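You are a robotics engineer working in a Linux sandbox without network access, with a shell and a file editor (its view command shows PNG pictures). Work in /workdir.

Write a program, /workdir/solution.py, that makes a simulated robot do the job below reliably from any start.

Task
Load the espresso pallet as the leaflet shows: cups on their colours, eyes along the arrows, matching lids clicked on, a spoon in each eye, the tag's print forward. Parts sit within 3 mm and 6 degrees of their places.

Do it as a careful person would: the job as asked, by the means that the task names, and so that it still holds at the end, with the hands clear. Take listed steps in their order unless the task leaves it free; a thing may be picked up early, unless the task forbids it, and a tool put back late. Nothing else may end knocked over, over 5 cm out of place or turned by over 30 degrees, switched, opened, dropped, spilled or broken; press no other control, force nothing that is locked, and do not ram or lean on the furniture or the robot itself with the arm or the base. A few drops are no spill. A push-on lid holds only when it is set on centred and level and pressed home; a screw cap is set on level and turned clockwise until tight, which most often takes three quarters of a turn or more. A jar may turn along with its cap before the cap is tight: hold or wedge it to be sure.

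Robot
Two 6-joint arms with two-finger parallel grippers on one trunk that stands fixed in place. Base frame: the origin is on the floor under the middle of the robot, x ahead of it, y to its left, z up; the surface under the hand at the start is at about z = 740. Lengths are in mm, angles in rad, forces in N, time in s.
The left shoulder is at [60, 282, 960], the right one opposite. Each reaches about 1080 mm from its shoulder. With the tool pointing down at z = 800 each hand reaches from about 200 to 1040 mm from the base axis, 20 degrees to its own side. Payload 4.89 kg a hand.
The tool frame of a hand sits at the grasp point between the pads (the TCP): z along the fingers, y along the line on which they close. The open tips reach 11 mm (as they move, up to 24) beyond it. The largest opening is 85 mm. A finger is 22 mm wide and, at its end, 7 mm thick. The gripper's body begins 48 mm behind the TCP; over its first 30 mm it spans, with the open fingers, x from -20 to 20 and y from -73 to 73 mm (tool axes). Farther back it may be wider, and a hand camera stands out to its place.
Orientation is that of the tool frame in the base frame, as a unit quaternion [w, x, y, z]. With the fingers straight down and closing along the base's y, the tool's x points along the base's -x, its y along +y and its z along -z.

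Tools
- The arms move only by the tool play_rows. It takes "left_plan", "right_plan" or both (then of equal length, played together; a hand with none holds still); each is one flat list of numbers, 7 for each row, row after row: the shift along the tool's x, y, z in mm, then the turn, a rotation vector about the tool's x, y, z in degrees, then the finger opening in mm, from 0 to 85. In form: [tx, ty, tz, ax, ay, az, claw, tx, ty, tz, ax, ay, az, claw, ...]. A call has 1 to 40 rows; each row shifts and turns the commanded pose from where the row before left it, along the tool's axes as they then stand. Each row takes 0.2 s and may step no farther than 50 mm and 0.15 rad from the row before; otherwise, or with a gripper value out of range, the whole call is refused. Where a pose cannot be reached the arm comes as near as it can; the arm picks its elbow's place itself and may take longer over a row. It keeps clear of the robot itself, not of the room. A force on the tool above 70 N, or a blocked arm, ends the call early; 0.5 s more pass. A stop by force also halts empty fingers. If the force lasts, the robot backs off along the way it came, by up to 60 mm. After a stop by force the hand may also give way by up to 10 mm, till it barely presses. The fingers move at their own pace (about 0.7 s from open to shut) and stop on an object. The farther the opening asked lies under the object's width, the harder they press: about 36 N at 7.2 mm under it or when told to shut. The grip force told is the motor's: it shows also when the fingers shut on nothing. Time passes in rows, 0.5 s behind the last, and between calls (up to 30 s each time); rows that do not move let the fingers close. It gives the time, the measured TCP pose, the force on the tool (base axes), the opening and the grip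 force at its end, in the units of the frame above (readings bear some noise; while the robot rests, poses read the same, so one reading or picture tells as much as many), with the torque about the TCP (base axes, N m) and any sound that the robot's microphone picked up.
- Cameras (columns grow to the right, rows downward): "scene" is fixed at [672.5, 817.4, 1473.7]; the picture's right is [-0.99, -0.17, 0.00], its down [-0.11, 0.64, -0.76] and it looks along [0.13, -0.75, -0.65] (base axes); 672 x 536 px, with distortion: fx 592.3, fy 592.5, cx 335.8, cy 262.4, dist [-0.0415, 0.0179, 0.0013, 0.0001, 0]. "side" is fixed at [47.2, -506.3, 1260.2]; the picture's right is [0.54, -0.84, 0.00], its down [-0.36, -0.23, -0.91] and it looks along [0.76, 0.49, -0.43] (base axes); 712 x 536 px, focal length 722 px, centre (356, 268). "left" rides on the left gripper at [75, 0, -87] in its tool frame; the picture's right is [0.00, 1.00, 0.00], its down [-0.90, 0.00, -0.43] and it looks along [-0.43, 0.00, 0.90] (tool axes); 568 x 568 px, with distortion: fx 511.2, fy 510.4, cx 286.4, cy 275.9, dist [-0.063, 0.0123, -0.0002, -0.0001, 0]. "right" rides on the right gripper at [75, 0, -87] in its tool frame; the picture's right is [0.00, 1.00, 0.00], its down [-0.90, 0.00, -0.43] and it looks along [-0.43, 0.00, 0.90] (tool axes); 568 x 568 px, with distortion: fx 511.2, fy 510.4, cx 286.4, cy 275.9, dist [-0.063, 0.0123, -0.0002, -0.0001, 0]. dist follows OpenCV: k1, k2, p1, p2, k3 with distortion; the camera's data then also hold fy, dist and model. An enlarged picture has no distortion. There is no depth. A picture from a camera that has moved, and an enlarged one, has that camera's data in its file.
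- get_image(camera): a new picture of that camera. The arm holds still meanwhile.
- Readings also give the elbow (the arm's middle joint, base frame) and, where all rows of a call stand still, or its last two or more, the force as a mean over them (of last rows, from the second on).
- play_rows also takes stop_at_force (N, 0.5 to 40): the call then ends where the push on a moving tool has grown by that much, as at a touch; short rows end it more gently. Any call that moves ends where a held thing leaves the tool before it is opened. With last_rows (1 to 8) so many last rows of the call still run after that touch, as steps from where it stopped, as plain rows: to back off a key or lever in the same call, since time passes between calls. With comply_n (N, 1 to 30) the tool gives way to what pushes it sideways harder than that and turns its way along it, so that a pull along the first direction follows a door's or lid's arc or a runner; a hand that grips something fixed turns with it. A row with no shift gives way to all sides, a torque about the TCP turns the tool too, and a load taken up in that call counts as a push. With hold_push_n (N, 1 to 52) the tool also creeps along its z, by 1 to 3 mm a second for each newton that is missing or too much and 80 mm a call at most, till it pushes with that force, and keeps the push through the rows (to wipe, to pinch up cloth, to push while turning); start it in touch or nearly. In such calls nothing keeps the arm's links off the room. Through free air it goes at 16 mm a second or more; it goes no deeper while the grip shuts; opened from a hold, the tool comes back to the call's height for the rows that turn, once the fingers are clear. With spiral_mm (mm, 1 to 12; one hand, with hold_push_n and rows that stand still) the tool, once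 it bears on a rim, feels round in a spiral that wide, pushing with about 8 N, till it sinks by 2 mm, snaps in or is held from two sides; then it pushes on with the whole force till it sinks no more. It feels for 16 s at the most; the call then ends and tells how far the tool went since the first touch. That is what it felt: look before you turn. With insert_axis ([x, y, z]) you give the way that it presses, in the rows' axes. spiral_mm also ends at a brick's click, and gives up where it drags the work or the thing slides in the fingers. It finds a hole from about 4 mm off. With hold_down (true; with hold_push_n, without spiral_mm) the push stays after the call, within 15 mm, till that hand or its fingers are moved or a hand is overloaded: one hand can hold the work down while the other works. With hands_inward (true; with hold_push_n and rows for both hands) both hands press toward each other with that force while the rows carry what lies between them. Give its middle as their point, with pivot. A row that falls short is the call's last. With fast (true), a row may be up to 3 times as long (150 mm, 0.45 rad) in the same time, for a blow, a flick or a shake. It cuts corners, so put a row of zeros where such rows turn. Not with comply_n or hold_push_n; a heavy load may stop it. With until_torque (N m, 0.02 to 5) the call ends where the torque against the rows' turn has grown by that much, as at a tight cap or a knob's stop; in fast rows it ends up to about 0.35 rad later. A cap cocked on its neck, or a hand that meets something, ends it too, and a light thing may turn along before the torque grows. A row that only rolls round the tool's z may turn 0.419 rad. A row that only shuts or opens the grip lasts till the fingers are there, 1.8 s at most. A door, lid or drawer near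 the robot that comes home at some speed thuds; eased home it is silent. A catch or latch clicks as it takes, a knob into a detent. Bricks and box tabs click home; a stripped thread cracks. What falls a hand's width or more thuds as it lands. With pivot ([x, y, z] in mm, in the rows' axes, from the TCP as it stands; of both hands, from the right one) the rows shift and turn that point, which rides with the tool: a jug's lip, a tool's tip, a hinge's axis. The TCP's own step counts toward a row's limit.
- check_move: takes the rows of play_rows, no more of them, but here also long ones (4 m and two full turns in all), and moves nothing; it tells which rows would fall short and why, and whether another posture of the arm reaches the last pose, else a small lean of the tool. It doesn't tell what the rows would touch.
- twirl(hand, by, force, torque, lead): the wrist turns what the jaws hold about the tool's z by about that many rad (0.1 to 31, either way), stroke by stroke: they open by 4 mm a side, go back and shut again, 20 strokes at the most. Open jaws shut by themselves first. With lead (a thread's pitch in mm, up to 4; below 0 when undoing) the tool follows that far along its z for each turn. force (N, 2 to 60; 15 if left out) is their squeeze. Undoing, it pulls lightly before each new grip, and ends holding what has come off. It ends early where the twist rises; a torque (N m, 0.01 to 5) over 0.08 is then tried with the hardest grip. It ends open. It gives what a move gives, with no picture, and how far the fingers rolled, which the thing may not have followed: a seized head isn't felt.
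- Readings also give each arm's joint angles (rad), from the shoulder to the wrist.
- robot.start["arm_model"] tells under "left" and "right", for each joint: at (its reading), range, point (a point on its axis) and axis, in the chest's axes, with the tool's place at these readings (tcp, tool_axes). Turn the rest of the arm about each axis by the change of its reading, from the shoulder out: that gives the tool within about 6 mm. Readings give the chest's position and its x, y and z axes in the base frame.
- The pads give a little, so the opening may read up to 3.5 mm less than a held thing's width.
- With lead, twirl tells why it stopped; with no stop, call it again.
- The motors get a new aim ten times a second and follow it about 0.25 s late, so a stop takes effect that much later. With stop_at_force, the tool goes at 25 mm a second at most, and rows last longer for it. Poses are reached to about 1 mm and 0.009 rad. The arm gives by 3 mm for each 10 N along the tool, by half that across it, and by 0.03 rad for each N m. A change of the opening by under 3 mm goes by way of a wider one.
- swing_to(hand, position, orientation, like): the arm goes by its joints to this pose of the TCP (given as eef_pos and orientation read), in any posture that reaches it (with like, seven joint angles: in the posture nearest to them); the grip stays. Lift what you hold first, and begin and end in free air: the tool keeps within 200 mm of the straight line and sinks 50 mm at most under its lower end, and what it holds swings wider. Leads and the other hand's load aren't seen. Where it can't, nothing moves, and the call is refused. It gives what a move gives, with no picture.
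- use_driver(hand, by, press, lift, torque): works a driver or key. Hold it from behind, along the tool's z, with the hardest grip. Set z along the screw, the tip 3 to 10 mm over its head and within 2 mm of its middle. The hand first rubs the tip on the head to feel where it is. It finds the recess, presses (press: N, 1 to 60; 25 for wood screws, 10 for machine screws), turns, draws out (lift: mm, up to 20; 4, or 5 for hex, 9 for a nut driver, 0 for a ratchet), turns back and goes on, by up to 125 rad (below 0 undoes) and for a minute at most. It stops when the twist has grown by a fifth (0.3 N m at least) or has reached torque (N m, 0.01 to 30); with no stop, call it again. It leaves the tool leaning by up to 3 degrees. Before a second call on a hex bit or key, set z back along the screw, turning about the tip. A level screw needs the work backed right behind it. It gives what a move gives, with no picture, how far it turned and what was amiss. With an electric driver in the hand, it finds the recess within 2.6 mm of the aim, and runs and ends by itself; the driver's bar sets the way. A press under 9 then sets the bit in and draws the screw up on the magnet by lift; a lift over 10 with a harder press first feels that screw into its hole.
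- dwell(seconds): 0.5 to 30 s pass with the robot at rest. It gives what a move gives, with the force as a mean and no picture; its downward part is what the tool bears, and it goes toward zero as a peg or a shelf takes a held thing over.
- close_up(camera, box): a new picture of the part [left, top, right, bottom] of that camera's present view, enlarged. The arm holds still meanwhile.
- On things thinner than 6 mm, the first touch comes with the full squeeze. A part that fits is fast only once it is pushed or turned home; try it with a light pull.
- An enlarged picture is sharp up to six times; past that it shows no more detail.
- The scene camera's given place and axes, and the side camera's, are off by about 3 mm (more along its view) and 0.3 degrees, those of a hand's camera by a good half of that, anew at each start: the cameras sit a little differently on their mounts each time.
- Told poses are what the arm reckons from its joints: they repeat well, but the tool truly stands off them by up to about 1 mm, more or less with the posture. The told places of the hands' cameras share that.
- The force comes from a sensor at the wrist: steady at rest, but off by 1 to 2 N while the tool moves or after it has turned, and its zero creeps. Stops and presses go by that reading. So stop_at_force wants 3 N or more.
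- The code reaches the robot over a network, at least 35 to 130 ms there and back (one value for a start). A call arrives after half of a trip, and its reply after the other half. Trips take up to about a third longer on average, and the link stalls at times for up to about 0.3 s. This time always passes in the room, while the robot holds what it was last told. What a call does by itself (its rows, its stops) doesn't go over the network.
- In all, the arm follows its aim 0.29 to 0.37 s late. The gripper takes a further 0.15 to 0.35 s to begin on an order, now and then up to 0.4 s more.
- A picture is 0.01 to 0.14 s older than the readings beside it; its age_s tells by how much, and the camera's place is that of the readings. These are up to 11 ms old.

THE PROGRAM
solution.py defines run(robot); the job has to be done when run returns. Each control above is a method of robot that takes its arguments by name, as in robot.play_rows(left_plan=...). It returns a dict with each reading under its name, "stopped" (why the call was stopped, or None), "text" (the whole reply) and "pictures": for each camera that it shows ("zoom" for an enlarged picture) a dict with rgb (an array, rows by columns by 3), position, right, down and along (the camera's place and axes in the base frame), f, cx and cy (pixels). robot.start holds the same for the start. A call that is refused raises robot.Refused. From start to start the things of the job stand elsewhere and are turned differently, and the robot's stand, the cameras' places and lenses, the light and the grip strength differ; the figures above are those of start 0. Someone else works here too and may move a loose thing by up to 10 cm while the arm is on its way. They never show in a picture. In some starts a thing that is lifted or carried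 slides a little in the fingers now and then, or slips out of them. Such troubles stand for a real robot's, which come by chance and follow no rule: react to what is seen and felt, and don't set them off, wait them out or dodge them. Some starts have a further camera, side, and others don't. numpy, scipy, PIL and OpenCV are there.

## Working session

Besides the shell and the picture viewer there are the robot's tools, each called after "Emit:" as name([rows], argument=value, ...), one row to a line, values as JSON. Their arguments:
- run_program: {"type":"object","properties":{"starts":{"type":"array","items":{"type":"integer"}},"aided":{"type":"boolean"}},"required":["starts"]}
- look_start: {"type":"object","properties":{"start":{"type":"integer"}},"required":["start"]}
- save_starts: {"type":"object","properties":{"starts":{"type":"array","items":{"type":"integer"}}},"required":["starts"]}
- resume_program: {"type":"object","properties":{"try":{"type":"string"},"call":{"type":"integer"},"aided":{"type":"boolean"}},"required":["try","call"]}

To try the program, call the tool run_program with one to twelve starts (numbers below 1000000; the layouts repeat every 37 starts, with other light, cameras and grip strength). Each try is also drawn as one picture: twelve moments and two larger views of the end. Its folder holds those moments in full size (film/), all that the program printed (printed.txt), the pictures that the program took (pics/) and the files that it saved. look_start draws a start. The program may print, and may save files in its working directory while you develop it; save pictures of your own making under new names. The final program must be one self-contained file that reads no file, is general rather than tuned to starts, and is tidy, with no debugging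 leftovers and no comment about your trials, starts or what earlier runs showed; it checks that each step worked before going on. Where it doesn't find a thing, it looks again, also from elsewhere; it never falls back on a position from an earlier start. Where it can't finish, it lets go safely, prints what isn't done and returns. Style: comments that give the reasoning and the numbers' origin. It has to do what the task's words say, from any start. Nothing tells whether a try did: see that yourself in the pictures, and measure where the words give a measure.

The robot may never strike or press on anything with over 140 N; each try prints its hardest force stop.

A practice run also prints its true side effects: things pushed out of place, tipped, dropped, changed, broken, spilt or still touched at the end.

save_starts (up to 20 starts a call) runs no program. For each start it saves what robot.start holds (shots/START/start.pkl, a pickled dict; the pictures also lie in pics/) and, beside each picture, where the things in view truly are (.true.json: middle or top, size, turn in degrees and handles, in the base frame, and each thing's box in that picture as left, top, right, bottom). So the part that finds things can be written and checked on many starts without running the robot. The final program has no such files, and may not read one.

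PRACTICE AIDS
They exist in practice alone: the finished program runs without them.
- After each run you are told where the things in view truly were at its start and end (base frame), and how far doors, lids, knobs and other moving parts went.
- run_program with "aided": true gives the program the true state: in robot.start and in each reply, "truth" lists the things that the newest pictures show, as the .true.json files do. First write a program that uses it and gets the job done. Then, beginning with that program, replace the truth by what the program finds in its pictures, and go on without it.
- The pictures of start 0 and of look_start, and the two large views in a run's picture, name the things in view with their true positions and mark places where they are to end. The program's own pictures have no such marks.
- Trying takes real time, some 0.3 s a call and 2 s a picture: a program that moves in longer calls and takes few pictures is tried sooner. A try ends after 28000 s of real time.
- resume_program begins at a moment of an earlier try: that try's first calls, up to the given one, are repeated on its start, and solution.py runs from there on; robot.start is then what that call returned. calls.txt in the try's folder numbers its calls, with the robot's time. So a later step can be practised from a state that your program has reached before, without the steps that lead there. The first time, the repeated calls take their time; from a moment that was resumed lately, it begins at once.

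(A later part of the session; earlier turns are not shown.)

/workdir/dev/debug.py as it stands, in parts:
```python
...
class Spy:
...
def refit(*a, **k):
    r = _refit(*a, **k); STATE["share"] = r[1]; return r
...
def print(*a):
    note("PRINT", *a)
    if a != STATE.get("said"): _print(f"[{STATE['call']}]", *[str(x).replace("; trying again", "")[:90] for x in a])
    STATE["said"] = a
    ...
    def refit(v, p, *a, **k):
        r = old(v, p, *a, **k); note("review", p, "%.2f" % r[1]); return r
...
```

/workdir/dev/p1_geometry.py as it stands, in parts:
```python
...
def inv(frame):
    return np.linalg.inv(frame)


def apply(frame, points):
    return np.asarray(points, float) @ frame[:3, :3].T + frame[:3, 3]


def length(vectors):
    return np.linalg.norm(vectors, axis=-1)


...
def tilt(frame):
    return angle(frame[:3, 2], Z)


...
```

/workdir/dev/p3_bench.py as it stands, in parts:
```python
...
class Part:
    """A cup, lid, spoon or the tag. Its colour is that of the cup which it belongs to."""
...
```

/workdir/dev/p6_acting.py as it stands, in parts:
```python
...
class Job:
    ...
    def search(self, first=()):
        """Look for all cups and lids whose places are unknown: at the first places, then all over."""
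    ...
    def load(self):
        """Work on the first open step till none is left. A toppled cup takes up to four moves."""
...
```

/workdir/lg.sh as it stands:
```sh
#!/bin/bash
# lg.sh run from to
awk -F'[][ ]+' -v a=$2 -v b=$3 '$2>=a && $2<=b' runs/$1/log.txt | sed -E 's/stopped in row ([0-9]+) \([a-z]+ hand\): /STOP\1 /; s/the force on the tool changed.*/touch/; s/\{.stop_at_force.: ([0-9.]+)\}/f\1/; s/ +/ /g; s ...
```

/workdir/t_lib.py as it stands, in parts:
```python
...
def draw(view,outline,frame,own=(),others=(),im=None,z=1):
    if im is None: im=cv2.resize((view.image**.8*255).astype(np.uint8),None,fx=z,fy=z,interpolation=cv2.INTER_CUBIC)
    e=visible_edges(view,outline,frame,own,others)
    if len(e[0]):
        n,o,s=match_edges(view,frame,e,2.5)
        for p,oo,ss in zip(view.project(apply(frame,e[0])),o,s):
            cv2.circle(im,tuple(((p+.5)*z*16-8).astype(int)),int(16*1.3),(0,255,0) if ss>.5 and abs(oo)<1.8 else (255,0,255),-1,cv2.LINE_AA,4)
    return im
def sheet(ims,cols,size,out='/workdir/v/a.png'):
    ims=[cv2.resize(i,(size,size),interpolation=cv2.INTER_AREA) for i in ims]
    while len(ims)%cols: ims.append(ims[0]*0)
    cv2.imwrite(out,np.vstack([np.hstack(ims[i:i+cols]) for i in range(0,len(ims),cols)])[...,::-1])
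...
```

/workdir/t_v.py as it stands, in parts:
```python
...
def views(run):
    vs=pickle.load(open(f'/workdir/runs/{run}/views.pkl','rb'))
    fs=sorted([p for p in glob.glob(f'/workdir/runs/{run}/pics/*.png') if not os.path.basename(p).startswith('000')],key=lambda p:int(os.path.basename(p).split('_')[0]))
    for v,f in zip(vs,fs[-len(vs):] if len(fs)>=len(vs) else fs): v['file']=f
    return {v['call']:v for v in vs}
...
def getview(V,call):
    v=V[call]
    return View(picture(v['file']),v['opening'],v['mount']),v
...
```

```bash
cd /workdir && export OMP_NUM_THREADS=1 OPENBLAS_NUM_THREADS=1 && ls runs/020_start87 && cat > t_ev.py <<'E'
import sys,pickle,glob,numpy as np,os
for r in sorted(glob.glob(f'runs/{sys.argv[1]}*')):
    vs=pickle.load(open(r+'/views.pkl','rb'))
    tag=[t for v in vs for t in v['truth'] if t['name']=='batch tag'][0]
    P=np.array(tag['centre'][:2])+(115,-220); P=np.round(P)
    last={}
    for v in vs:
        for t in v['truth']:
            c=np.array(t['centre'])-(*P,0)
            for col,(x,y) in dict(b=(56,1),o=(56,-1),r=(-34,1),y=(-34,-1)).items():
                for n,k,w,z in (('espresso cup','C',54,799),('espresso lid','L',45,829),('tasting spoon','S',83.2,809)):
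                    e=c-(x,y*w,z)
                    if t['name']==n and np.linalg.norm(e)<10: last[k+col]=(np.linalg.norm(e),(t['yaw']-90*y+180)%360-180 if k!='L' else 0,t['tilt'])
            e=c-(-95,0,786)
            if t['name']=='batch tag' and np.linalg.norm(e)<10: last['T']=(np.linalg.norm(e),t['yaw']+90,t['tilt'])
    print(os.path.basename(r)[4:],len(last),' '.join(f"{k}{v[0]:.1f}"+(f"/{v[1]:.0f}" if k[0]!='L' else '')+(f"t{v[2]:.0f}" if v[2]>2 else '') for k,v in sorted(last.items())))
E
python t_ev.py 020; grep -h "goal .* lid" runs/020*/log.txt | sed -E 's/.*share ([0-9.]+).*/\1/' | sort | tr '\n' ' '; grep -h "review" runs/020*/log.txt | awk '{print $(NF-1), $NF}' | sort | awk '{a[$1]=a[$1]" "$2} END{for(k in a)print k,a[k]}'
```

```text
calls.txt
film
film.png
log.txt
pics
printed.txt
solution.py
states.pkl
views.pkl
start104 13 Cb1.4/0 Co1.4/-3 Cr1.4/0 Cy1.0/-1 Lb1.4 Lo1.0 Lr1.4 Ly1.4 Sb1.2/1 So2.2/-1 Sr2.4/-2 Sy2.2/-2 T0.0/0
start78 13 Cb1.4/1 Co0.0/3 Cr1.4/1 Cy1.4/-1 Lb1.0 Lo1.0 Lr1.0 Ly1.0 Sb1.6/-2 So2.2/-1 Sr2.0/-1 Sy2.0/-3 T1.0/0
start79 13 Cb0.0/-2 Co0.0/-1 Cr1.0/-2 Cy1.4/0 Lb1.0 Lo0.0 Lr0.0 Ly1.4 Sb2.2/-1 So0.2/0 Sr1.0/-1 Sy1.2/2 T1.0/0
start83 13 Cb0.0/2 Co1.0/2 Cr1.0/0 Cy1.4/-1 Lb0.0 Lo1.0 Lr1.0 Ly1.4 Sb1.0/3 So2.1/1 Sr1.2/0 Sy2.2/-1 T0.0/0
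start84 13 Cb1.4/0 Co1.0/0 Cr0.0/1 Cy1.4/-1 Lb1.4 Lo1.0 Lr1.0 Ly1.4 Sb1.2/-1 So1.6/1 Sr1.0/-1 Sy1.6/-3 T1.0/0
start87 13 Cb1.0/-2 Co1.0/1 Cr1.0/-4 Cy2.2/0 Lb1.0 Lo1.0 Lr1.4 Ly1.4 Sb1.0/1 So1.0/0 Sr3.2/-3 Sy2.4/-1 T0.0/0
start89 13 Cb1.4/-1 Co2.0/0 Cr1.4/0 Cy1.0/0 Lb1.0 Lo1.0 Lr0.0 Ly1.0 Sb2.0/-1 So2.2/0 Sr1.0/0 Sy0.8/0 T1.0/0
start92 13 Cb1.4/3 Co2.2/4 Cr0.0/0 Cy1.4/1 Lb1.0 Lo1.0 Lr1.0 Ly1.4 Sb3.0/2 So3.7/-1 Sr0.2/0 Sy1.6/0 T0.0/0
start93 10 Cb1.0/1 Cr0.0/0 Cy1.0/1 Lb1.4 Lr0.0 Ly1.0 Sb0.8/-1 Sr0.2/1 Sy1.0/0 T0.0/0
start94 13 Cb1.4/0 Co1.0/0 Cr2.0/2 Cy1.0/0 Lb1.4 Lo1.4 Lr1.0 Ly1.0 Sb1.6/-2 So2.2/-3 Sr2.4/0 Sy1.8/0 T1.0/0
start95 13 Cb1.0/-1 Co2.0/1 Cr1.0/2 Cy1.0/0 Lb1.4 Lo1.0 Lr1.0 Ly1.0 Sb1.3/-2 So1.6/0 Sr2.2/2 Sy2.2/-1 T0.0/0
start97 13 Cb1.0/2 Co2.0/0 Cr0.0/0 Cy1.4/-1 Lb0.0 Lo1.0 Lr0.0 Ly0.0 Sb1.0/1 So1.2/0 Sr1.3/-1 Sy1.6/-1 T0.0/0
0.58 0.61 0.64 0.64 0.65 0.65 0.65 0.67 0.67 0.68 0.69 0.70 0.71 0.71 0.72 0.73 0.74 0.74 0.75 0.75 0.75 0.76 0.77 0.77 0.77 0.77 0.78 0.78 0.78 0.79 0.80 0.80 0.80 0.81 0.82 0.82 0.82 0.82 0.82 0.83 0.83 0.83 0.84 0.85 0.86 0.87 0.87 0.87 0.88 0.91 tag  0.22 0.24 0.26 0.37 0.50 0.51 0.69 0.70 0.73 0.73 0.79 0.80 0.96 0.98
lid  0.76 0.78 0.81 0.85 0.86 0.86 0.87 0.87 0.88 0.88 0.89 0.90 0.92 0.94 0.94 0.94 0.95 0.95 0.95 0.96 0.97 0.97 0.98 0.98 0.98 0.98 0.98 0.98 0.98 0.98 0.99 1.00 1.00 1.00 1.00 1.00 1.00 1.00 1.00 1.00
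spoon  0.00 0.28 0.40 0.52 0.56 0.62 0.72 0.72 0.72 0.72 0.72 0.72 0.72 0.72 0.72 0.72 0.72 0.72 0.73 0.76 0.79 0.82 0.83 0.84 0.85 0.86 0.86 0.89 0.89 0.90 0.90 0.92 0.93 0.94 0.94 0.95 0.95 0.96 0.97 0.97 0.97 0.97 1.00
```

```bash
cd /workdir && ./lg.sh 020_start79 66 112 | cut -c1-170; echo; ./lg.sh 020_start93 24 38 | uniq | cut -c1-170 | head -40; cat t_v.py
```

```text
[66 166.5] l 1 c70.0 -> [969.7 71.4 889.8] Tq [1. -5. 0.] w 84.0 F [-0.1 -0.3 -0.7] 
[67 166.5] track orange cup True [971.5 68.5 768. ] h-89.5 T0.0 eye share 0.88 | err [0.6 -1.5 0. ] yaw -0.5 trueT 0 misfit [1.2 0.4]
[67 166.5] INSPECT orange cup [0.9 0.4] ok
[67 166.5] LOAD blue lid
[67 166.5] PLAN blue lid left final [971.7 159.4 822. ] h-0.0 T0.0 lean 32/32 cost 0
[68 175.4] l 33 c76.0 -> [904.4 -147.3 827.7] Tq [-34. 16. -28.] w 76.4 F [-1.7 1.8 1.3] 
[69 175.4] track blue lid True [905.5 -150.7 748. ] h-0.0 T0.0 share 1.00 | err [-0.5 0.3 0. ] yaw 156.0 trueT 0 misfit 
[70 176.6] l 1 c76.0 -> [903.4 -147.1 810.8] Tq [-41. 11. -27.] w 76.4 F [-2.1 2. 0.8] 
[71 179.7] l 11 c76.0 f6 -> [903.2 -146. 772. ] Tq [-3. 12. -6.] w 76.4 F [1. 0.2 -0.5] 
[71 179.7] lowered: off [0.1 0.6 0.5] lag before [1.9 -1. 1.6]
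[72 181.8] l 1 c0.0 -> [903.1 -146.1 771.9] Tq [-4. 16. -9.] w 60.1 F [1.3 0.4 0. ] 
[73 183.1] l 3 c0.0 -> [902.9 -146.3 825.9] Tq [-7. 7. -8.] w 60.1 F [0.6 0.5 -0.4] 
[74 186.5] l 13 c0.0 -> [971. 162.9 890.8] Tq [9. 10. -4.] w 60.1 F [0.7 -0.4 0.5] 
[75 186.5] hold blue lid moved [0.8 0. -0. ] [-0.4 0.2 -0.2] share 0.98 | err [-0.5 -0. 1. ] yaw 155.9 trueT 1
[75 186.5] PRINT blue lid: its cup isn't to be seen; trying again
[75 186.5] LOAD blue cup
[76 189.5] l 10 c0.0 -> [883.9 368.9 816.7] Tq [-6. 1. -6.] w 60.1 F [0.1 0.8 0.3] 
[77 190.4] l 1 c0.0 -> [882.1 369.2 795.3] Tq [-2. -1. -1.] w 60.1 F [0.1 0.2 -0.5] 
[78 193.0] l 9 c0.0 f4 -> [882.1 369.1 772.4] Tq [10. 3. 1.] w 60.1 F [-0.1 -0.4 0.9] 
[78 193.0] lowered: off [-0.1 -0.1 0.6] lag before [1.5 -0.3 1. ]
[79 194.3] l 1 c76.0 -> [882. 369.1 772.4] Tq [7. 1. 2.] w 76.0 F [-0.4 -0.2 0.9] 
[80 195.9] l 4 c76.0 -> [882.1 369. 826.3] Tq [6. 8. -2.] w 76.0 F [0.3 -0.5 0.5] 
[81 201.1] l 22 c85.0 -> [774.6 215.9 1110.4] Tq [45. -2. 28.] w 85.2 F [2. -2.3 -0.9] 
[83 205.2] l 10 c85.0 -> [605.2 371.7 1079. ] Tq [45. 13. 29.] w 85.2 F [2.6 -2.4 0.3] 
[85 209.3] l 10 c85.0 -> [804.2 423.1 1078.9] Tq [36. 0. 27.] w 85.2 F [2. -1.7 -1.1] 
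[87 214.0] l 16 c85.0 -> [351.2 289.8 1040.8] Tq [36. 12. 20.] w 84.8 F [2.2 -1.5 0.2] 
[88 217.2] r 12 c85.0 -> [618.1 -200.6 1077.5] Tq [-2. -21. -2.] w 85.2 F [-1.5 0. 1. ] 
[90 220.4] r 9 c85.0 -> [810. -243. 1077.1] Tq [-13. -19. -4.] w 85.2 F [-1.3 0.8 0.6] 
[92 224.5] r 16 c85.0 -> [349.4 -290.2 1039. ] Tq [3. -8. 1.] w 85.2 F [-0.5 -0.1 0. ] 
[93 227.5] l 11 c85.0 -> [596.5 193.8 1079.6] Tq [35. -1. 26.] w 85.2 F [2. -1.6 -0.6] 
[94 227.5] searched; missing []
[95 232.2] l 13 c85.0 -> [848.9 361.5 906.1] Tq [33. 2. 20.] w 85.2 F [1.6 -1.4 0.4] 
[96 232.2] track blue cup False None share 0.60 misfit 
[96 232.2] PRINT blue cup: it isn't to be seen; trying again
[97 236.3] l 11 c85.0 -> [652.3 376. 1090.1] Tq [28. 6. 24.] w 85.2 F [2.4 -1.2 -0.5] 
[99 239.5] l 6 c85.0 -> [605.5 372.2 1079.4] Tq [40. -1. 28.] w 85.2 F [1.8 -1.9 -1. ] 
[101 243.6] l 10 c85.0 -> [804.7 422.8 1079.4] Tq [41. 3. 27.] w 85.2 F [2.3 -2.1 -1. ] 
[103 248.3] l 16 c85.0 -> [351.1 289.4 1040.7] Tq [18. 4. 20.] w 85.2 F [1.8 -0.2 -0.3] 
[104 251.5] r 12 c85.0 -> [618.1 -200.8 1077.1] Tq [-7. -22. -2.] w 85.2 F [-1.5 0.4 0.8] 
[106 254.7] r 9 c85.0 -> [809.3 -242.4 1076.6] Tq [-14. -15. -5.] w 85.2 F [-1.1 0.9 0.9] 
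[108 258.8] r 16 c85.0 -> [349.8 -290. 1038.8] Tq [8. -9. 3.] w 85.2 F [-0.5 -0.5 0.3] 
[109 261.7] l 11 c85.0 -> [596.6 194.1 1079.6] Tq [45. -6. 31.] w 85.2 F [1.8 -2.4 -1. ] 
[110 261.7] searched; missing []
[111 266.4] l 13 c85.0 -> [849. 360.6 906.6] Tq [28. 12. 22.] w 85.2 F [2.4 -1.1 -0.1] 
[112 266.4] track blue cup False None share 0.60 misfit 
[112 266.4] PRINT blue cup: it isn't to be seen; trying again

[24 55.9] l 1 c0.0 -> [626.5 277.8 808.6] Tq [-2. 11. -1.] w 52.8 F [0.4 0.2 2.6] 
[25 57.1] l 3 c0.0 -> [625.9 277.7 862.2] Tq [-1. 6. -2.] w 52.8 F [0.4 0.3 -0.7] 
[26 63.4] l 27 c0.0 -> [870.5 61.6 879.9] Tq [-80. 144. -38.] w 52.8 F [10.4 6.3 1. ] 
[27 63.4] hold blue cup moved [1.2 -0.1 -0.6] [0.3 0.5 -0.1] share 0.83 | err [0.6 0.9 0.9] yaw 0.4 trueT 0
[27 63.4] goal blue cup shift [0.1 -0.5 0. ] turn 0.0 share 0.83 
[28 64.7] l 1 c0.0 -> [871. 60.9 860.2] Tq [-76. 136. -38.] w 52.8 F [9.9 6.2 1.3] 
[29 67.2] l 9 c0.0 f4 -> [871. 60.4 836.7] Tq [-1. 2. 0.] w 52.8 F [0.2 0.1 2.5] 
[29 67.2] lowered: off [0.1 -0.1 0.6] lag before [-0. -0. -0.]
[30 68.7] l 1 c72.0 -> [870.5 60.2 835.8] Tq [-1. -1. 0.] w 72.5 F [0.1 -0.1 0.3] 
[31 70.1] l 4 c72.0 -> [870.5 60.2 890.2] Tq [-2. 5. -1.] w 72.5 F [0.3 0. 0. ] 
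[32 72.0] l 1 c70.0 -> [870.4 60.2 890.1] Tq [-1. 3. -2.] w 70.8 F [0.1 0. 0. ] 
[33 72.0] track blue cup True [871.1 59.8 768. ] h91.0 T0.0 eye share 0.93 | err [-0. 0.8 0. ] yaw 0.0 trueT 0 misfit [1.1 0.8]
[33 72.0] INSPECT blue cup [0.5 0.9] ok
[33 72.0] LOAD orange cup
[34 76.6] l 13 c85.0 -> [603.3 157.7 888.7] Tq [33. -35. 1.] w 85.2 F [-2.5 -2.4 -0.3] 
[35 76.6] track orange cup True [641.6 144.4 758.7] h-110.4 T82.4 eye share 0.95 | err [0.3 -0.2 0.5] yaw -0.4 trueT 83 misfit 
[35 76.6] PLAN orange cup right stop [831. -249.2 748. ] h180.0 T0.0 lean 45/38 cost 0
[36 81.4] l 13 c85.0 -> [349.9 289.9 1038.6] Tq [41. -61. 5.] w 85.2 F [-4.3 -3. -0.3] 
[36 81.4] PRINT orange cup: there is no free way for the hand; trying again
[36 81.4] PLAN orange cup right stop [831. -249.2 748. ] h180.0 T0.0 lean 45/38 cost 0
[36 81.4] PRINT orange cup: there is no free way for the hand; trying again
[36 81.4] PLAN orange cup right stop [831. -249.2 748. ] h180.0 T0.0 lean 45/38 cost 0
[36 81.4] PRINT orange cup: there is no free way for the hand; trying again
[36 81.4] PLAN orange cup right stop [831. -249.2 748. ] h180.0 T0.0 lean 45/38 cost 0
[36 81.4] PRINT orange cup: there is no free way for the hand; trying again
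[36 81.4] PLAN orange cup right stop [831. -249.2 748. ] h180.0 T0.0 lean 45/38 cost 0
[36 81.4] PRINT orange cup: there is no free way for the hand; trying again
[36 81.4] PLAN orange cup right stop [831. -249.2 748. ] h180.0 T0.0 lean 45/38 cost 0
[36 81.4] PRINT orange cup: there is no free way for the hand; trying again
[36 81.4] PLAN orange cup right stop [831. -249.2 748. ] h180.0 T0.0 lean 45/38 cost 0
[36 81.4] PRINT orange cup: there is no free way for the hand; trying again
[36 81.4] PLAN orange cup right stop [831. -249.2 748. ] h180.0 T0.0 lean 45/38 cost 0
[36 81.4] PRINT orange cup: there is no free way for the hand; trying again
[36 81.4] PLAN orange cup right stop [831. -249.2 748. ] h180.0 T0.0 lean 45/38 cost 0
[36 81.4] PRINT orange cup: there is no free way for the hand; trying again
[36 81.4] PLAN orange cup right stop [831. -249.2 748. ] h180.0 T0.0 lean 45/38 cost 0
[36 81.4] PRINT orange cup: there is no free way for the hand; trying again
[36 81.4] PLAN orange cup right stop [831. -249.2 748. ] h180.0 T0.0 lean 45/38 cost 0
[36 81.4] PRINT orange cup: there is no free way for the hand; trying again
[36 81.4] PLAN orange cup right stop [831. -249.2 748. ] h180.0 T0.0 lean 45/38 cost 0
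from t_lib import *
from PIL import Image
def views(run):
    vs=pickle.load(open(f'/workdir/runs/{run}/views.pkl','rb'))
    fs=sorted([p for p in glob.glob(f'/workdir/runs/{run}/pics/*.png') if not os.path.basename(p).startswith('000')],key=lambda p:int(os.path.basename(p).split('_')[0]))
    for v,f in zip(vs,fs[-len(vs):] if len(fs)>=len(vs) else fs): v['file']=f
    return {v['call']:v for v in vs}
def picture(f):
    j=json.load(open(f[:-4]+'.json'))
    j['rgb']=np.array(Image.open(f).convert('RGB'))
    return j
def getview(V,call):
    v=V[call]
    return View(picture(v['file']),v['opening'],v['mount']),v
def benchof(v):
    b=Bench(v['bench']['pallet']); b.leaflet=v['bench']['leaflet']
    for p in b.parts: vars(p).update(v['bench']['parts'][str(p)])
    return b
def crop(view,im,p,r,z):
    c=view.project(p)*z; h=int(r*view.scale(p)*z)
    M=np.float32([[1,0,h-c[0]],[0,1,h-c[1]]]); return cv2.warpAffine(im,M,(2*h,2*h))
def hiders(view,v,*without):
    if not v['bench']: return []
    b=benchof(v); others=[s for p in b.parts if str(p) not in without for s in p.solids()]
    if v['held']:
        k=v['held'][0].split()[-1]; others+=[s.at(view.tool@inv(v['held'][1][0])) for s in SHAPES[k]]
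    return others
```

```bash
cd /workdir && ./lg.sh 020_start92 218 246 | uniq | cut -c1-170 | head -44; for s in 92 87 78; do grep -h "track .* cup True\|goal .* lid\|goal .* spoon\|hold .* cup" runs/020_start$s/log.txt | sed -E 's/ +/ /g; s/\[ /[/g' | awk '!/misfit $/' | cut -c1-150 | grep -v "goal red spoon\|goal yellow spoon" | head -22; echo; done
```

```text
[218 439.8] track orange spoon True [712.7 -114.5 751.9] h-2.2 T0.6 share 0.83 | err [-2.3 0.2 -0.1] yaw -2.2 trueT 0 misfit 
[219 440.9] l 1 c20.0 -> [712.3 -115. 867.1] Tq [-2. 2. -2.] w 19.9 F [0.1 0.1 0.1] 
[220 443.9] l 11 c20.0 f6 -> [711.5 -115.5 826.4] Tq [2. 3. 1.] w 19.9 F [0.2 -0.1 0. ] 
[220 443.9] lowered: off [-0.3 -0.4 -0. ] lag before [4.4 0.7 2.1]
[221 445.5] l 1 c0.0 -> [711.5 -115.5 826.4] Tq [-1. 0. 0.] w 4.8 F [0. 0.1 -0.3] 
[222 446.8] l 3 c0.0 -> [711.3 -114.5 880.1] Tq [2. 1. -2.] w 4.8 F [0.2 -0.1 -0.4] 
[223 449.7] l 10 c0.0 -> [872.3 34.8 911.1] Tq [0. -2. -1.] w 4.8 F [-0.2 0. 0. ] 
[224 449.7] hold orange spoon moved [0.3 0.1 0.1] [-0. -0.2 -0. ] share 0.75 | err [-2.7 1.1 -0.4] yaw -0.0 trueT 0
[224 449.7] goal orange spoon shift [1.4 0. -1.1] turn -0.1 share 0.97 | err [0.1 0.1 -1.1] yaw -0.3 trueT 0
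[225 451.2] l 2 c0.0 -> [870.5 33. 897.2] Tq [-1. 2. -1.] w 4.8 F [0.2 0. 0. ] 
[226 451.2] hold orange spoon moved [0.5 0.1 0.1] [0.1 0. 0. ] share 0.73 | err [-2.9 0.2 -0.2] yaw -0.1 trueT 1
[226 451.2] goal orange spoon shift [1.3 0.2 -0.9] turn -0.1 share 0.99 | err [-0. 0.2 -0.9] yaw -0.3 trueT 0
[227 452.5] l 1 c0.0 -> [870.6 33. 895.5] Tq [7. -4. 1.] w 4.8 F [-0.3 -0.5 -0.4] 
[228 453.5] l 1 c0.0 -> [870.4 32.3 894.4] Tq [-3. 1. -1.] w 4.8 F [0. 0.2 -0.1] 
[229 454.5] l 1 c0.0 -> [871.4 33.3 895.4] Tq [3. -6. -2.] w 4.8 F [-0.3 -0.3 -0.4] 
[230 456.8] l 9 c0.0 f3 -> [870.8 31.2 891.1] Tq [-1. -2. 0.] w 4.8 F [-0.1 -0.2 0.8] STOP8 touch
[230 456.8] lowered: off [-0. -1.6 4.2] lag before [3.6 2.4 2. ]
[231 457.9] l 2 c0.0 -> [870.3 34.3 897.5] Tq [0. -1. 1.] w 4.8 F [-0.1 0.1 -0.1] 
[232 457.9] hold orange spoon moved [-0.1 -0.1 -0. ] [0.1 0.1 0. ] share 0.68 | err [-3.3 0.5 -0. ] yaw 0.4 trueT 0
[232 457.9] goal orange spoon shift [1.3 1. -0.9] turn -0.2 share 1.00 | err [0. 0.1 -0.9] yaw -0.4 trueT 0
[233 459.2] l 1 c0.0 -> [870.2 33. 895.3] Tq [-4. -2. 1.] w 4.8 F [-0.2 0.3 0.1] 
[234 460.2] l 1 c0.0 -> [871.2 34.1 895.1] Tq [-1. 1. 0.] w 4.8 F [0. 0.1 0.1] 
[235 461.1] l 1 c0.0 -> [870.7 33. 893.9] Tq [1. 7. 0.] w 4.8 F [0.6 -0.1 -0.2] 
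[236 463.2] l 8 c0.0 f3 -> [870.8 33.8 891.5] Tq [-1. -3. -1.] w 4.8 F [0. -0.2 0.3] STOP7 touch
[236 463.2] lowered: off [0.1 0.2 4.7] lag before [2.8 1.1 -0.7]
[237 464.4] l 2 c0.0 -> [870.3 33.7 897.7] Tq [4. 0. 1.] w 4.8 F [0.1 -0.4 0. ] 
[238 464.4] hold orange spoon moved [-0.2 -0. -0. ] [0. 0.1 0. ] share 0.64 | err [-3.2 0.3 -0.2] yaw -0.1 trueT 0
[238 464.4] goal orange spoon shift [1.4 1.2 -1.3] turn -0.1 share 1.00 | err [0. 0.3 -1.3] yaw -0.3 trueT 0
[239 465.7] l 1 c0.0 -> [870.3 33.8 894.2] Tq [-3. -1. 0.] w 4.8 F [-0.2 0.2 0.4] 
[240 468.0] l 8 c0.0 f3 -> [870.2 34.2 886.3] Tq [0. 2. 0.] w 4.8 F [0.1 0.1 0.1] 
[240 468.0] lowered: off [-0.3 0.3 -0.1] lag before [2.3 1.6 -0.2]
[241 470.0] l 6 c0.0 f7 -> [871. 33.8 864.5] Tq [-10. 4. -2.] w 4.8 F [0.3 0.7 0.1] 
[241 470.0] lowered: off [0.5 -0.1 0.1] lag before [2.1 2. -0.2]
[242 471.4] l 1 c12.0 -> [871. 33.8 864.6] Tq [-7. 4. -1.] w 12.0 F [0.3 0.4 0.2] 
[243 473.0] l 4 c12.0 -> [870.3 34. 918.4] Tq [-3. 3. -4.] w 12.0 F [0.2 0.1 -0.4] 
[244 475.0] l 1 c70.0 -> [870.3 34. 918.3] Tq [-7. 4. -4.] w 70.5 F [0.3 0.4 -0.2] 
[245 475.0] track orange spoon True [871. 34.5 772.7] h-1.7 T0.8 share 0.74 | err [-3.1 -0. -1.3] yaw -0.7 trueT 0 misfit [2.2 0.8]
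[245 475.0] INSPECT orange spoon [3.2 0.8] NOT OK
[245 475.0] PRINT orange spoon: no grip leads to its place; trying again
[245 475.0] PRINT FAILED the orange spoon can't be brought to its place
[246 483.4] l 19 c70.0 -> [349.5 289.6 1034.3] Tq [-5. -8. -2.] w 70.5 F [-0.6 0.3 -0.8] 
[45 120.7] hold blue cup moved [1.1 1.3 -1. ] [-2.1 0.3 -2.5] share 0.82 | err [-0.7 0.5 -0.1] yaw -0.4 trueT 2
[51 129.3] track blue cup True [870.9 161.3 768. ] h90.7 T0.0 eye share 0.95 | err [-0.3 1.3 -0. ] yaw -0.3 trueT 0 misfit [1.3 0.8]
[61 150.8] hold orange cup moved [-0.3 0.2 0.1] [0. 0.8 -0.2] share 0.84 | err [-0.5 0. 0.7] yaw -0.1 trueT 1
[67 159.4] track orange cup True [870.3 71.3 768. ] h-90.2 T0.0 eye share 0.89 | err [-0.7 0.3 -0. ] yaw -0.2 trueT 0 misfit [1. 0.2]
[76 181.4] goal blue lid shift [0.3 1.1 0. ] turn 0.0 share 0.88 | err [-0.5 2. -0. ] yaw -0.3 trueT 0
[98 219.8] goal orange lid shift [0.7 -0.3 -0. ] turn 0.0 share 0.77 | err [-0.7 -0.2 -0. ] yaw -0.2 trueT 0
[118 253.2] hold red cup moved [-0.2 -0.2 -0.1] [0.6 0.3 3.7] share 0.80 | err [-0.3 0.5 -0.5] yaw -0.5 trueT 1
[124 262.1] track red cup True [780.7 160. 768. ] h89.4 T0.0 eye share 0.81 | err [-0.2 1. -0. ] yaw -0.6 trueT 0 misfit [1. 0.6]
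[134 287.4] hold yellow cup moved [0.3 0.2 -0.2] [-0.1 0.7 0.1] share 0.83 | err [-0.2 -0.2 0.1] yaw 0.4 trueT 1
[140 296.0] track yellow cup True [779.7 71.5 768. ] h-90.0 T0.0 eye share 0.84 | err [-0.3 0.5 -0. ] yaw 0.0 trueT 0 misfit [1.1 0.1]
[148 311.6] goal red lid shift [0.4 -0.2 -0. ] turn -0.0 share 0.73 | err [-0.3 1.3 -0. ] yaw -0.6 trueT 0
[167 345.7] goal yellow lid shift [0.5 1.1 0. ] turn 0.0 share 0.82 | err [-0.2 1. -0. ] yaw -0.0 trueT 0
[186 384.5] goal blue spoon shift [-1.1 -1.3 -1.2] turn 0.8 share 0.94 | err [-0.4 0.6 -1.2] yaw -0.5 trueT 0
[188 386.0] goal blue spoon shift [-0.8 -1.1 -0.9] turn 1.0 share 1.00 | err [-0.1 0.8 -0.9] yaw -0.3 trueT 0
[224 449.7] goal orange spoon shift [1.4 0. -1.1] turn -0.1 share 0.97 | err [0.1 0.1 -1.1] yaw -0.3 trueT 0
[226 451.2] goal orange spoon shift [1.3 0.2 -0.9] turn -0.1 share 0.99 | err [-0. 0.2 -0.9] yaw -0.3 trueT 0
[232 457.9] goal orange spoon shift [1.3 1. -0.9] turn -0.2 share 1.00 | err [0. 0.1 -0.9] yaw -0.4 trueT 0
[238 464.4] goal orange spoon shift [1.4 1.2 -1.3] turn -0.1 share 1.00 | err [0. 0.3 -1.3] yaw -0.3 trueT 0

[25 57.0] hold blue cup moved [-0.6 0.1 -0.3] [0.2 0.3 0. ] share 0.88 | err [-0.6 -0.2 -0.2] yaw 0.4 trueT 1
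[31 65.3] track blue cup True [870.7 59.3 768. ] h90.5 T0.0 eye share 0.92 | err [-0.4 -0.7 0. ] yaw 0.5 trueT 0 misfit [0.1 0.4]
[41 85.3] hold orange cup moved [-1.2 0.2 -0.2] [0.1 -0.3 0.2] share 0.83 | err [-0.9 -1.2 0.4] yaw -0.3 trueT 0
[47 93.4] track orange cup True [870. -30.8 768. ] h-89.7 T0.0 eye share 0.74 | err [0.1 -1.8 0. ] yaw 0.3 trueT 0 misfit [0.8 0.2]
[56 115.2] goal blue lid shift [0.3 -0.3 0. ] turn 0.0 share 0.78 | err [0.1 -0.9 0. ] yaw 0.5 trueT 0
[74 144.9] goal orange lid shift [-0.3 -0.3 -0. ] turn 0.0 share 0.81 | err [0.1 -2.1 0. ] yaw 0.3 trueT 0
[95 182.2] hold red cup moved [0.9 0.4 -0.6] [-0.4 0.6 -0.1] share 0.80 | err [0. 0.5 0.2] yaw 0.3 trueT 1
[101 190.3] track red cup True [780.7 58.1 768. ] h90.3 T0.0 eye share 0.87 | err [-0.4 -0.9 0. ] yaw 0.3 trueT 0 misfit [0.8 0.2]
[111 213.1] hold yellow cup moved [1.1 -0. -1.2] [0.5 0.3 0.2] share 0.79 | err [-1.3 -1.5 0.5] yaw -0.2 trueT 0
[117 221.2] track yellow cup True [780.9 -28.8 768. ] h-89.6 T0.0 eye share 0.87 | err [-0.1 -0.8 0. ] yaw 0.4 trueT 0 misfit [2.2 0.2]
[129 246.8] goal red lid shift [0.2 0.5 0. ] turn -0.0 share 0.58 | err [0. -0.4 -0. ] yaw 0.3 trueT 0
[138 258.3] goal red lid shift [0. 0.6 0. ] turn 0.0 share 0.64 | err [-0.2 -0.3 -0. ] yaw 1.3 trueT 0
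[140 260.0] goal red lid shift [0.1 0.3 0. ] turn -0.0 share 0.64 | err [-0.1 -0.6 -0. ] yaw 1.3 trueT 0
[149 271.3] goal red lid shift [0.5 0.2 0. ] turn -0.0 share 0.67 | err [0.3 0.3 -0. ] yaw 2.3 trueT 0
[168 298.5] goal yellow lid shift [-0. 0.2 -0. ] turn -0.0 share 0.78 | err [0.1 -1.4 0. ] yaw 0.5 trueT 0
[187 335.1] goal blue spoon shift [-0.6 -0.3 -0.6] turn 0.1 share 0.94 | err [0.2 -0.8 -0.6] yaw -0.4 trueT 0
[189 336.5] goal blue spoon shift [-0.7 -0.2 -0.4] turn 0.2 share 0.96 | err [0.2 -0.7 -0.4] yaw -0.3 trueT 0
[226 401.0] goal orange spoon shift [-0.1 -0.4 -0.6] turn 0.2 share 0.99 | err [0.2 -1.2 -0.6] yaw 0.5 trueT 0
[228 402.3] goal orange spoon shift [-0.2 -0.2 -0.3] turn 0.1 share 0.97 | err [0.1 -0.9 -0.3] yaw 0.4 trueT 0

[37 81.4] hold blue cup moved [-1.2 0.4 1.2] [-0.6 0.5 -0.3] share 0.83 | err [0.7 0.2 0.4] yaw 0.4 trueT 1
[43 89.7] track blue cup True [871.3 58.9 768. ] h89.5 T0.0 eye share 0.93 | err [0.4 -0.1 0. ] yaw -0.5 trueT 0 misfit [1. 0.3]
[65 139.2] hold orange cup moved [-0.2 0.1 0.1] [0.1 0.4 -0.4] share 0.84 | err [-0.4 -0.3 0. ] yaw -0.4 trueT 0
[71 147.3] track orange cup True [870. -31.3 768. ] h-89.9 T0.0 eye share 0.77 | err [-0. -1.3 0. ] yaw 0.1 trueT 0 misfit [0.6 0.3]
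[80 172.3] goal blue lid shift [-0.6 0.7 0. ] turn 0.0 share 0.79 | err [-0.3 0.6 0. ] yaw -0.5 trueT 0
[98 201.6] goal orange lid shift [0.2 1.4 0. ] turn 0.0 share 0.77 | err [-0.1 -0.4 -0. ] yaw 0.1 trueT 0
[119 240.3] hold red cup moved [0.1 0.4 -0.3] [-0.4 0.4 -0.1] share 0.82 | err [-0.6 0.4 0.4] yaw -0.3 trueT 0
[125 248.6] track red cup True [779.7 59.5 768. ] h89.5 T0.0 eye share 0.86 | err [-0.2 0.5 0. ] yaw -0.5 trueT 0 misfit [0.7 0.3]
[135 272.8] hold yellow cup moved [0.4 0.1 -0.9] [0.1 0.5 0.8] share 0.87 | err [0.2 -1.1 0.6] yaw -0.4 trueT 0
[141 281.0] track yellow cup True [781.5 -29.2 768. ] h-90.5 T0.0 eye share 0.88 | err [0.4 -0.2 0. ] yaw -0.5 trueT 0 misfit [1.9 0.3]
[153 306.2] goal red lid shift [-0.1 0.7 0. ] turn -0.0 share 0.74 | err [-0.4 0.8 -0. ] yaw -0.5 trueT 0
[171 332.1] goal yellow lid shift [0.5 0.6 -0. ] turn -0.0 share 0.84 | err [-0. -0. -0.] yaw -0.4 trueT 0
[190 369.3] goal blue spoon shift [-0.7 -0.1 -0.7] turn -0.2 share 0.97 | err [0.6 -0.2 -0.7] yaw 0.3 trueT 0
[192 370.6] goal blue spoon shift [-0.6 0.1 -0.6] turn -0.2 share 0.97 | err [0.7 0. -0.6] yaw 0.4 trueT 0
[229 434.6] goal orange spoon shift [0.6 1.9 -0.4] turn 0.4 share 0.97 | err [0. 0.2 -0.4] yaw 0.4 trueT 0
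[231 436.0] goal orange spoon shift [0.6 1.9 -0.4] turn 0.3 share 0.99 | err [0.1 0.1 -0.4] yaw 0.4 trueT 0
```

```bash
cd /workdir && export OMP_NUM_THREADS=1 OPENBLAS_NUM_THREADS=1 && cat > t_sp.py <<'E'
from t_v import *
import re
for r in sorted(glob.glob(f'runs/{sys.argv[1]}*')):
    run=os.path.basename(r); V=views(run); L=open(r+'/log.txt').read().split('\n')
    m=[l for l in L if 'mounts' in l][0]; out=[]
    seen=set()
    for i,l in enumerate(L):
        if ' hold ' in l and 'spoon' in l and ' goal ' in L[i+1]:
            c=int(l[1:].split()[0]); v=V[c]
            if not v['zoom'] or v['held'][0] in seen: continue
            seen.add(v['held'][0])
            e=lambda s: np.array(re.search(r'err \[([^\]]*)\]',s).group(1).split(),float)
            view,_=getview(V,c)
            out.append(f"{c} {v['held'][0][0]}{v['hand'][0]} camx{view.tool[0,0]:+.0f} lean{180-tilt(view.tool):.0f} d{(e(l)-e(L[i+1]))[:2]} s{re.search('share ([0-9.]+)',l).group(1)}")
    print(run[4:],' | '.join(out))
E
python t_sp.py 020 | sed -E 's/ +/ /g'
```

```text
start104 183 bl camx-1 lean5 d[-0.4 -1. ] s0.90 | 202 rl camx-1 lean5 d[0.1 0.6] s0.82 | 222 or camx-1 lean5 d[1.7 0.7] s0.93 | 241 yr camx-1 lean5 d[0.6 0.3] s0.87
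start78 192 bl camx-1 lean5 d[ 0.2 -0.8] s0.94 | 211 rl camx-1 lean6 d[ 0.1 -0.1] s0.90 | 231 or camx-1 lean5 d[-3.6 0.3] s0.79 | 249 yr camx-1 lean5 d[-0.5 0.8] s0.93
start79 253 bl camx-1 lean15 d[-2.7 0.3] s0.77 | 272 rl camx-1 lean5 d[-0.6 -0.1] s0.86 | 291 ol camx-1 lean30 d[0. 0.6] s0.84 | 311 yr camx-1 lean15 d[ 0.1 -0.1] s0.96
start83 207 bl camx-1 lean1 d[1.2 0.3] s0.96 | 226 rl camx-1 lean5 d[-0.1 0.5] s0.89 | 246 or camx-1 lean11 d[-0.5 0. ] s0.90 | 265 yr camx-1 lean1 d[0.6 0. ] s0.98
start84 163 br camx+1 lean25 d[-0.9 0.6] s0.89 | 182 rr camx+1 lean9 d[-0.1 -0.2] s0.82 | 199 or camx-1 lean10 d[-1.6 0.1] s0.72 | 218 yr camx-1 lean1 d[1.4 0.8] s0.96
start87 189 bl camx-1 lean5 d[-2. 0.4] s0.79 | 208 rl camx-1 lean5 d[-1.2 -0.5] s0.78 | 228 or camx-1 lean6 d[ 0.5 -0.2] s0.93 | 245 yr camx-1 lean0 d[ 0.7 -0.2] s0.93
start89 185 br camx+1 lean20 d[ 0.2 -0.7] s0.80 | 204 rr camx+1 lean0 d[-1.7 -0.2] s0.96 | 223 or camx-1 lean5 d[0.5 0.4] s0.96 | 288 yr camx-1 lean5 d[ 0.5 -0.7] s0.98
start92 188 bl camx-1 lean0 d[0.1 0. ] s0.94 | 207 rl camx-1 lean1 d[ 1.1 -0.6] s0.94 | 226 ol camx-1 lean9 d[-2.9 0. ] s0.73 | 257 yr camx-1 lean0 d[-0.1 0.3] s0.92
start93 139 bl camx-1 lean5 d[ 0.9 -0.8] s0.98 | 158 rl camx-1 lean4 d[-0.2 0.6] s0.90 | 178 yr camx-1 lean5 d[ 0.7 -0.2] s0.98
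start94 258 br camx-1 lean35 d[-1.4 -0.2] s0.85 | 277 rr camx+1 lean15 d[-0.5 -0.2] s0.83 | 294 or camx-1 lean20 d[0. 0.3] s0.82 | 313 yr camx-1 lean1 d[ 0.5 -0.1] s0.98
start95 180 br camx+1 lean9 d[ 0.2 -1.4] s0.85 | 199 rr camx+1 lean0 d[ 2.2 -0.4] s0.81 | 217 or camx-1 lean0 d[-0.5 0.8] s0.90 | 236 yr camx-1 lean0 d[ 0.3 -0.1] s0.97
start97 182 bl camx-1 lean4 d[0.5 0. ] s0.94 | 201 rl camx-1 lean5 d[-0.9 0. ] s0.80 | 221 or camx-1 lean20 d[0.1 0.6] s0.88 | 240 yr camx-1 lean5 d[1.6 0.7] s0.87
```

```bash
cd /workdir && export OMP_NUM_THREADS=1 OPENBLAS_NUM_THREADS=1 && cat > t_sp2.py <<'E'
from t_v import *
ims=[]
for run,c in (('020_start78',231),('020_start92',226),('020_start79',253),('020_start95',199)):
    V=views(run); view,v=getview(V,c); p=Part('spoon')
    held=view.tool@inv(v['held'][1][0])
    f,s=refit(view,p,held,[0.6,0.3,0.3,0.7,0.7,0],3.5,axes=view.tool)
    t=min([t for t in v['truth'] if t['name']=='tasting spoon'],key=lambda t:length(np.array(t['centre'])-apply(f,(0,0,35))))
    print(run,s,apply(f,(0,0,35)),tilt(f),t, v['mount'][:3,3], view.size)
    im=draw(view,spoon_outline,f,z=2)
    ims.append(im)
sheet(ims,2,640)
E
python t_sp2.py
```

```text
020_start78 0.7859878540039062 [870.53 -68.61 858.8 ] 0.47597915832693516 {'name': 'tasting spoon', 'centre': [874.0, -69.0, 859.0], 'size': [5.0, 19.0, 70.0], 'yaw': -90.0, 'tilt': 0, 'foot_top_z': [824.0, 894.0]} [-0.58 -0.42 -0.96] [568 568]
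020_start92 0.734119713306427 [870.12  33.24 857.79] 0.5257923127460213 {'name': 'tasting spoon', 'centre': [873.0, 33.0, 858.0], 'size': [5.0, 19.0, 70.0], 'yaw': -90.0, 'tilt': 1, 'foot_top_z': [823.0, 893.0]} [ 1.52  1.35 -2.99] [568 568]
020_start79 0.769589900970459 [971.38 198.32 859.35] 0.4445862735995605 {'name': 'tasting spoon', 'centre': [973.0, 198.0, 859.0], 'size': [5.0, 19.0, 70.0], 'yaw': 91.0, 'tilt': 0, 'foot_top_z': [824.0, 894.0]} [-0.42  0.95 -0.99] [568 568]
020_start95 0.8117826581001282 [779.1   -0.88 858.41] 0.5738776343992045 {'name': 'tasting spoon', 'centre': [777.0, -1.0, 859.0], 'size': [5.0, 19.0, 70.0], 'yaw': 91.0, 'tilt': 0, 'foot_top_z': [824.0, 894.0]} [1.51 1.05 1.3 ] [568 568]
```

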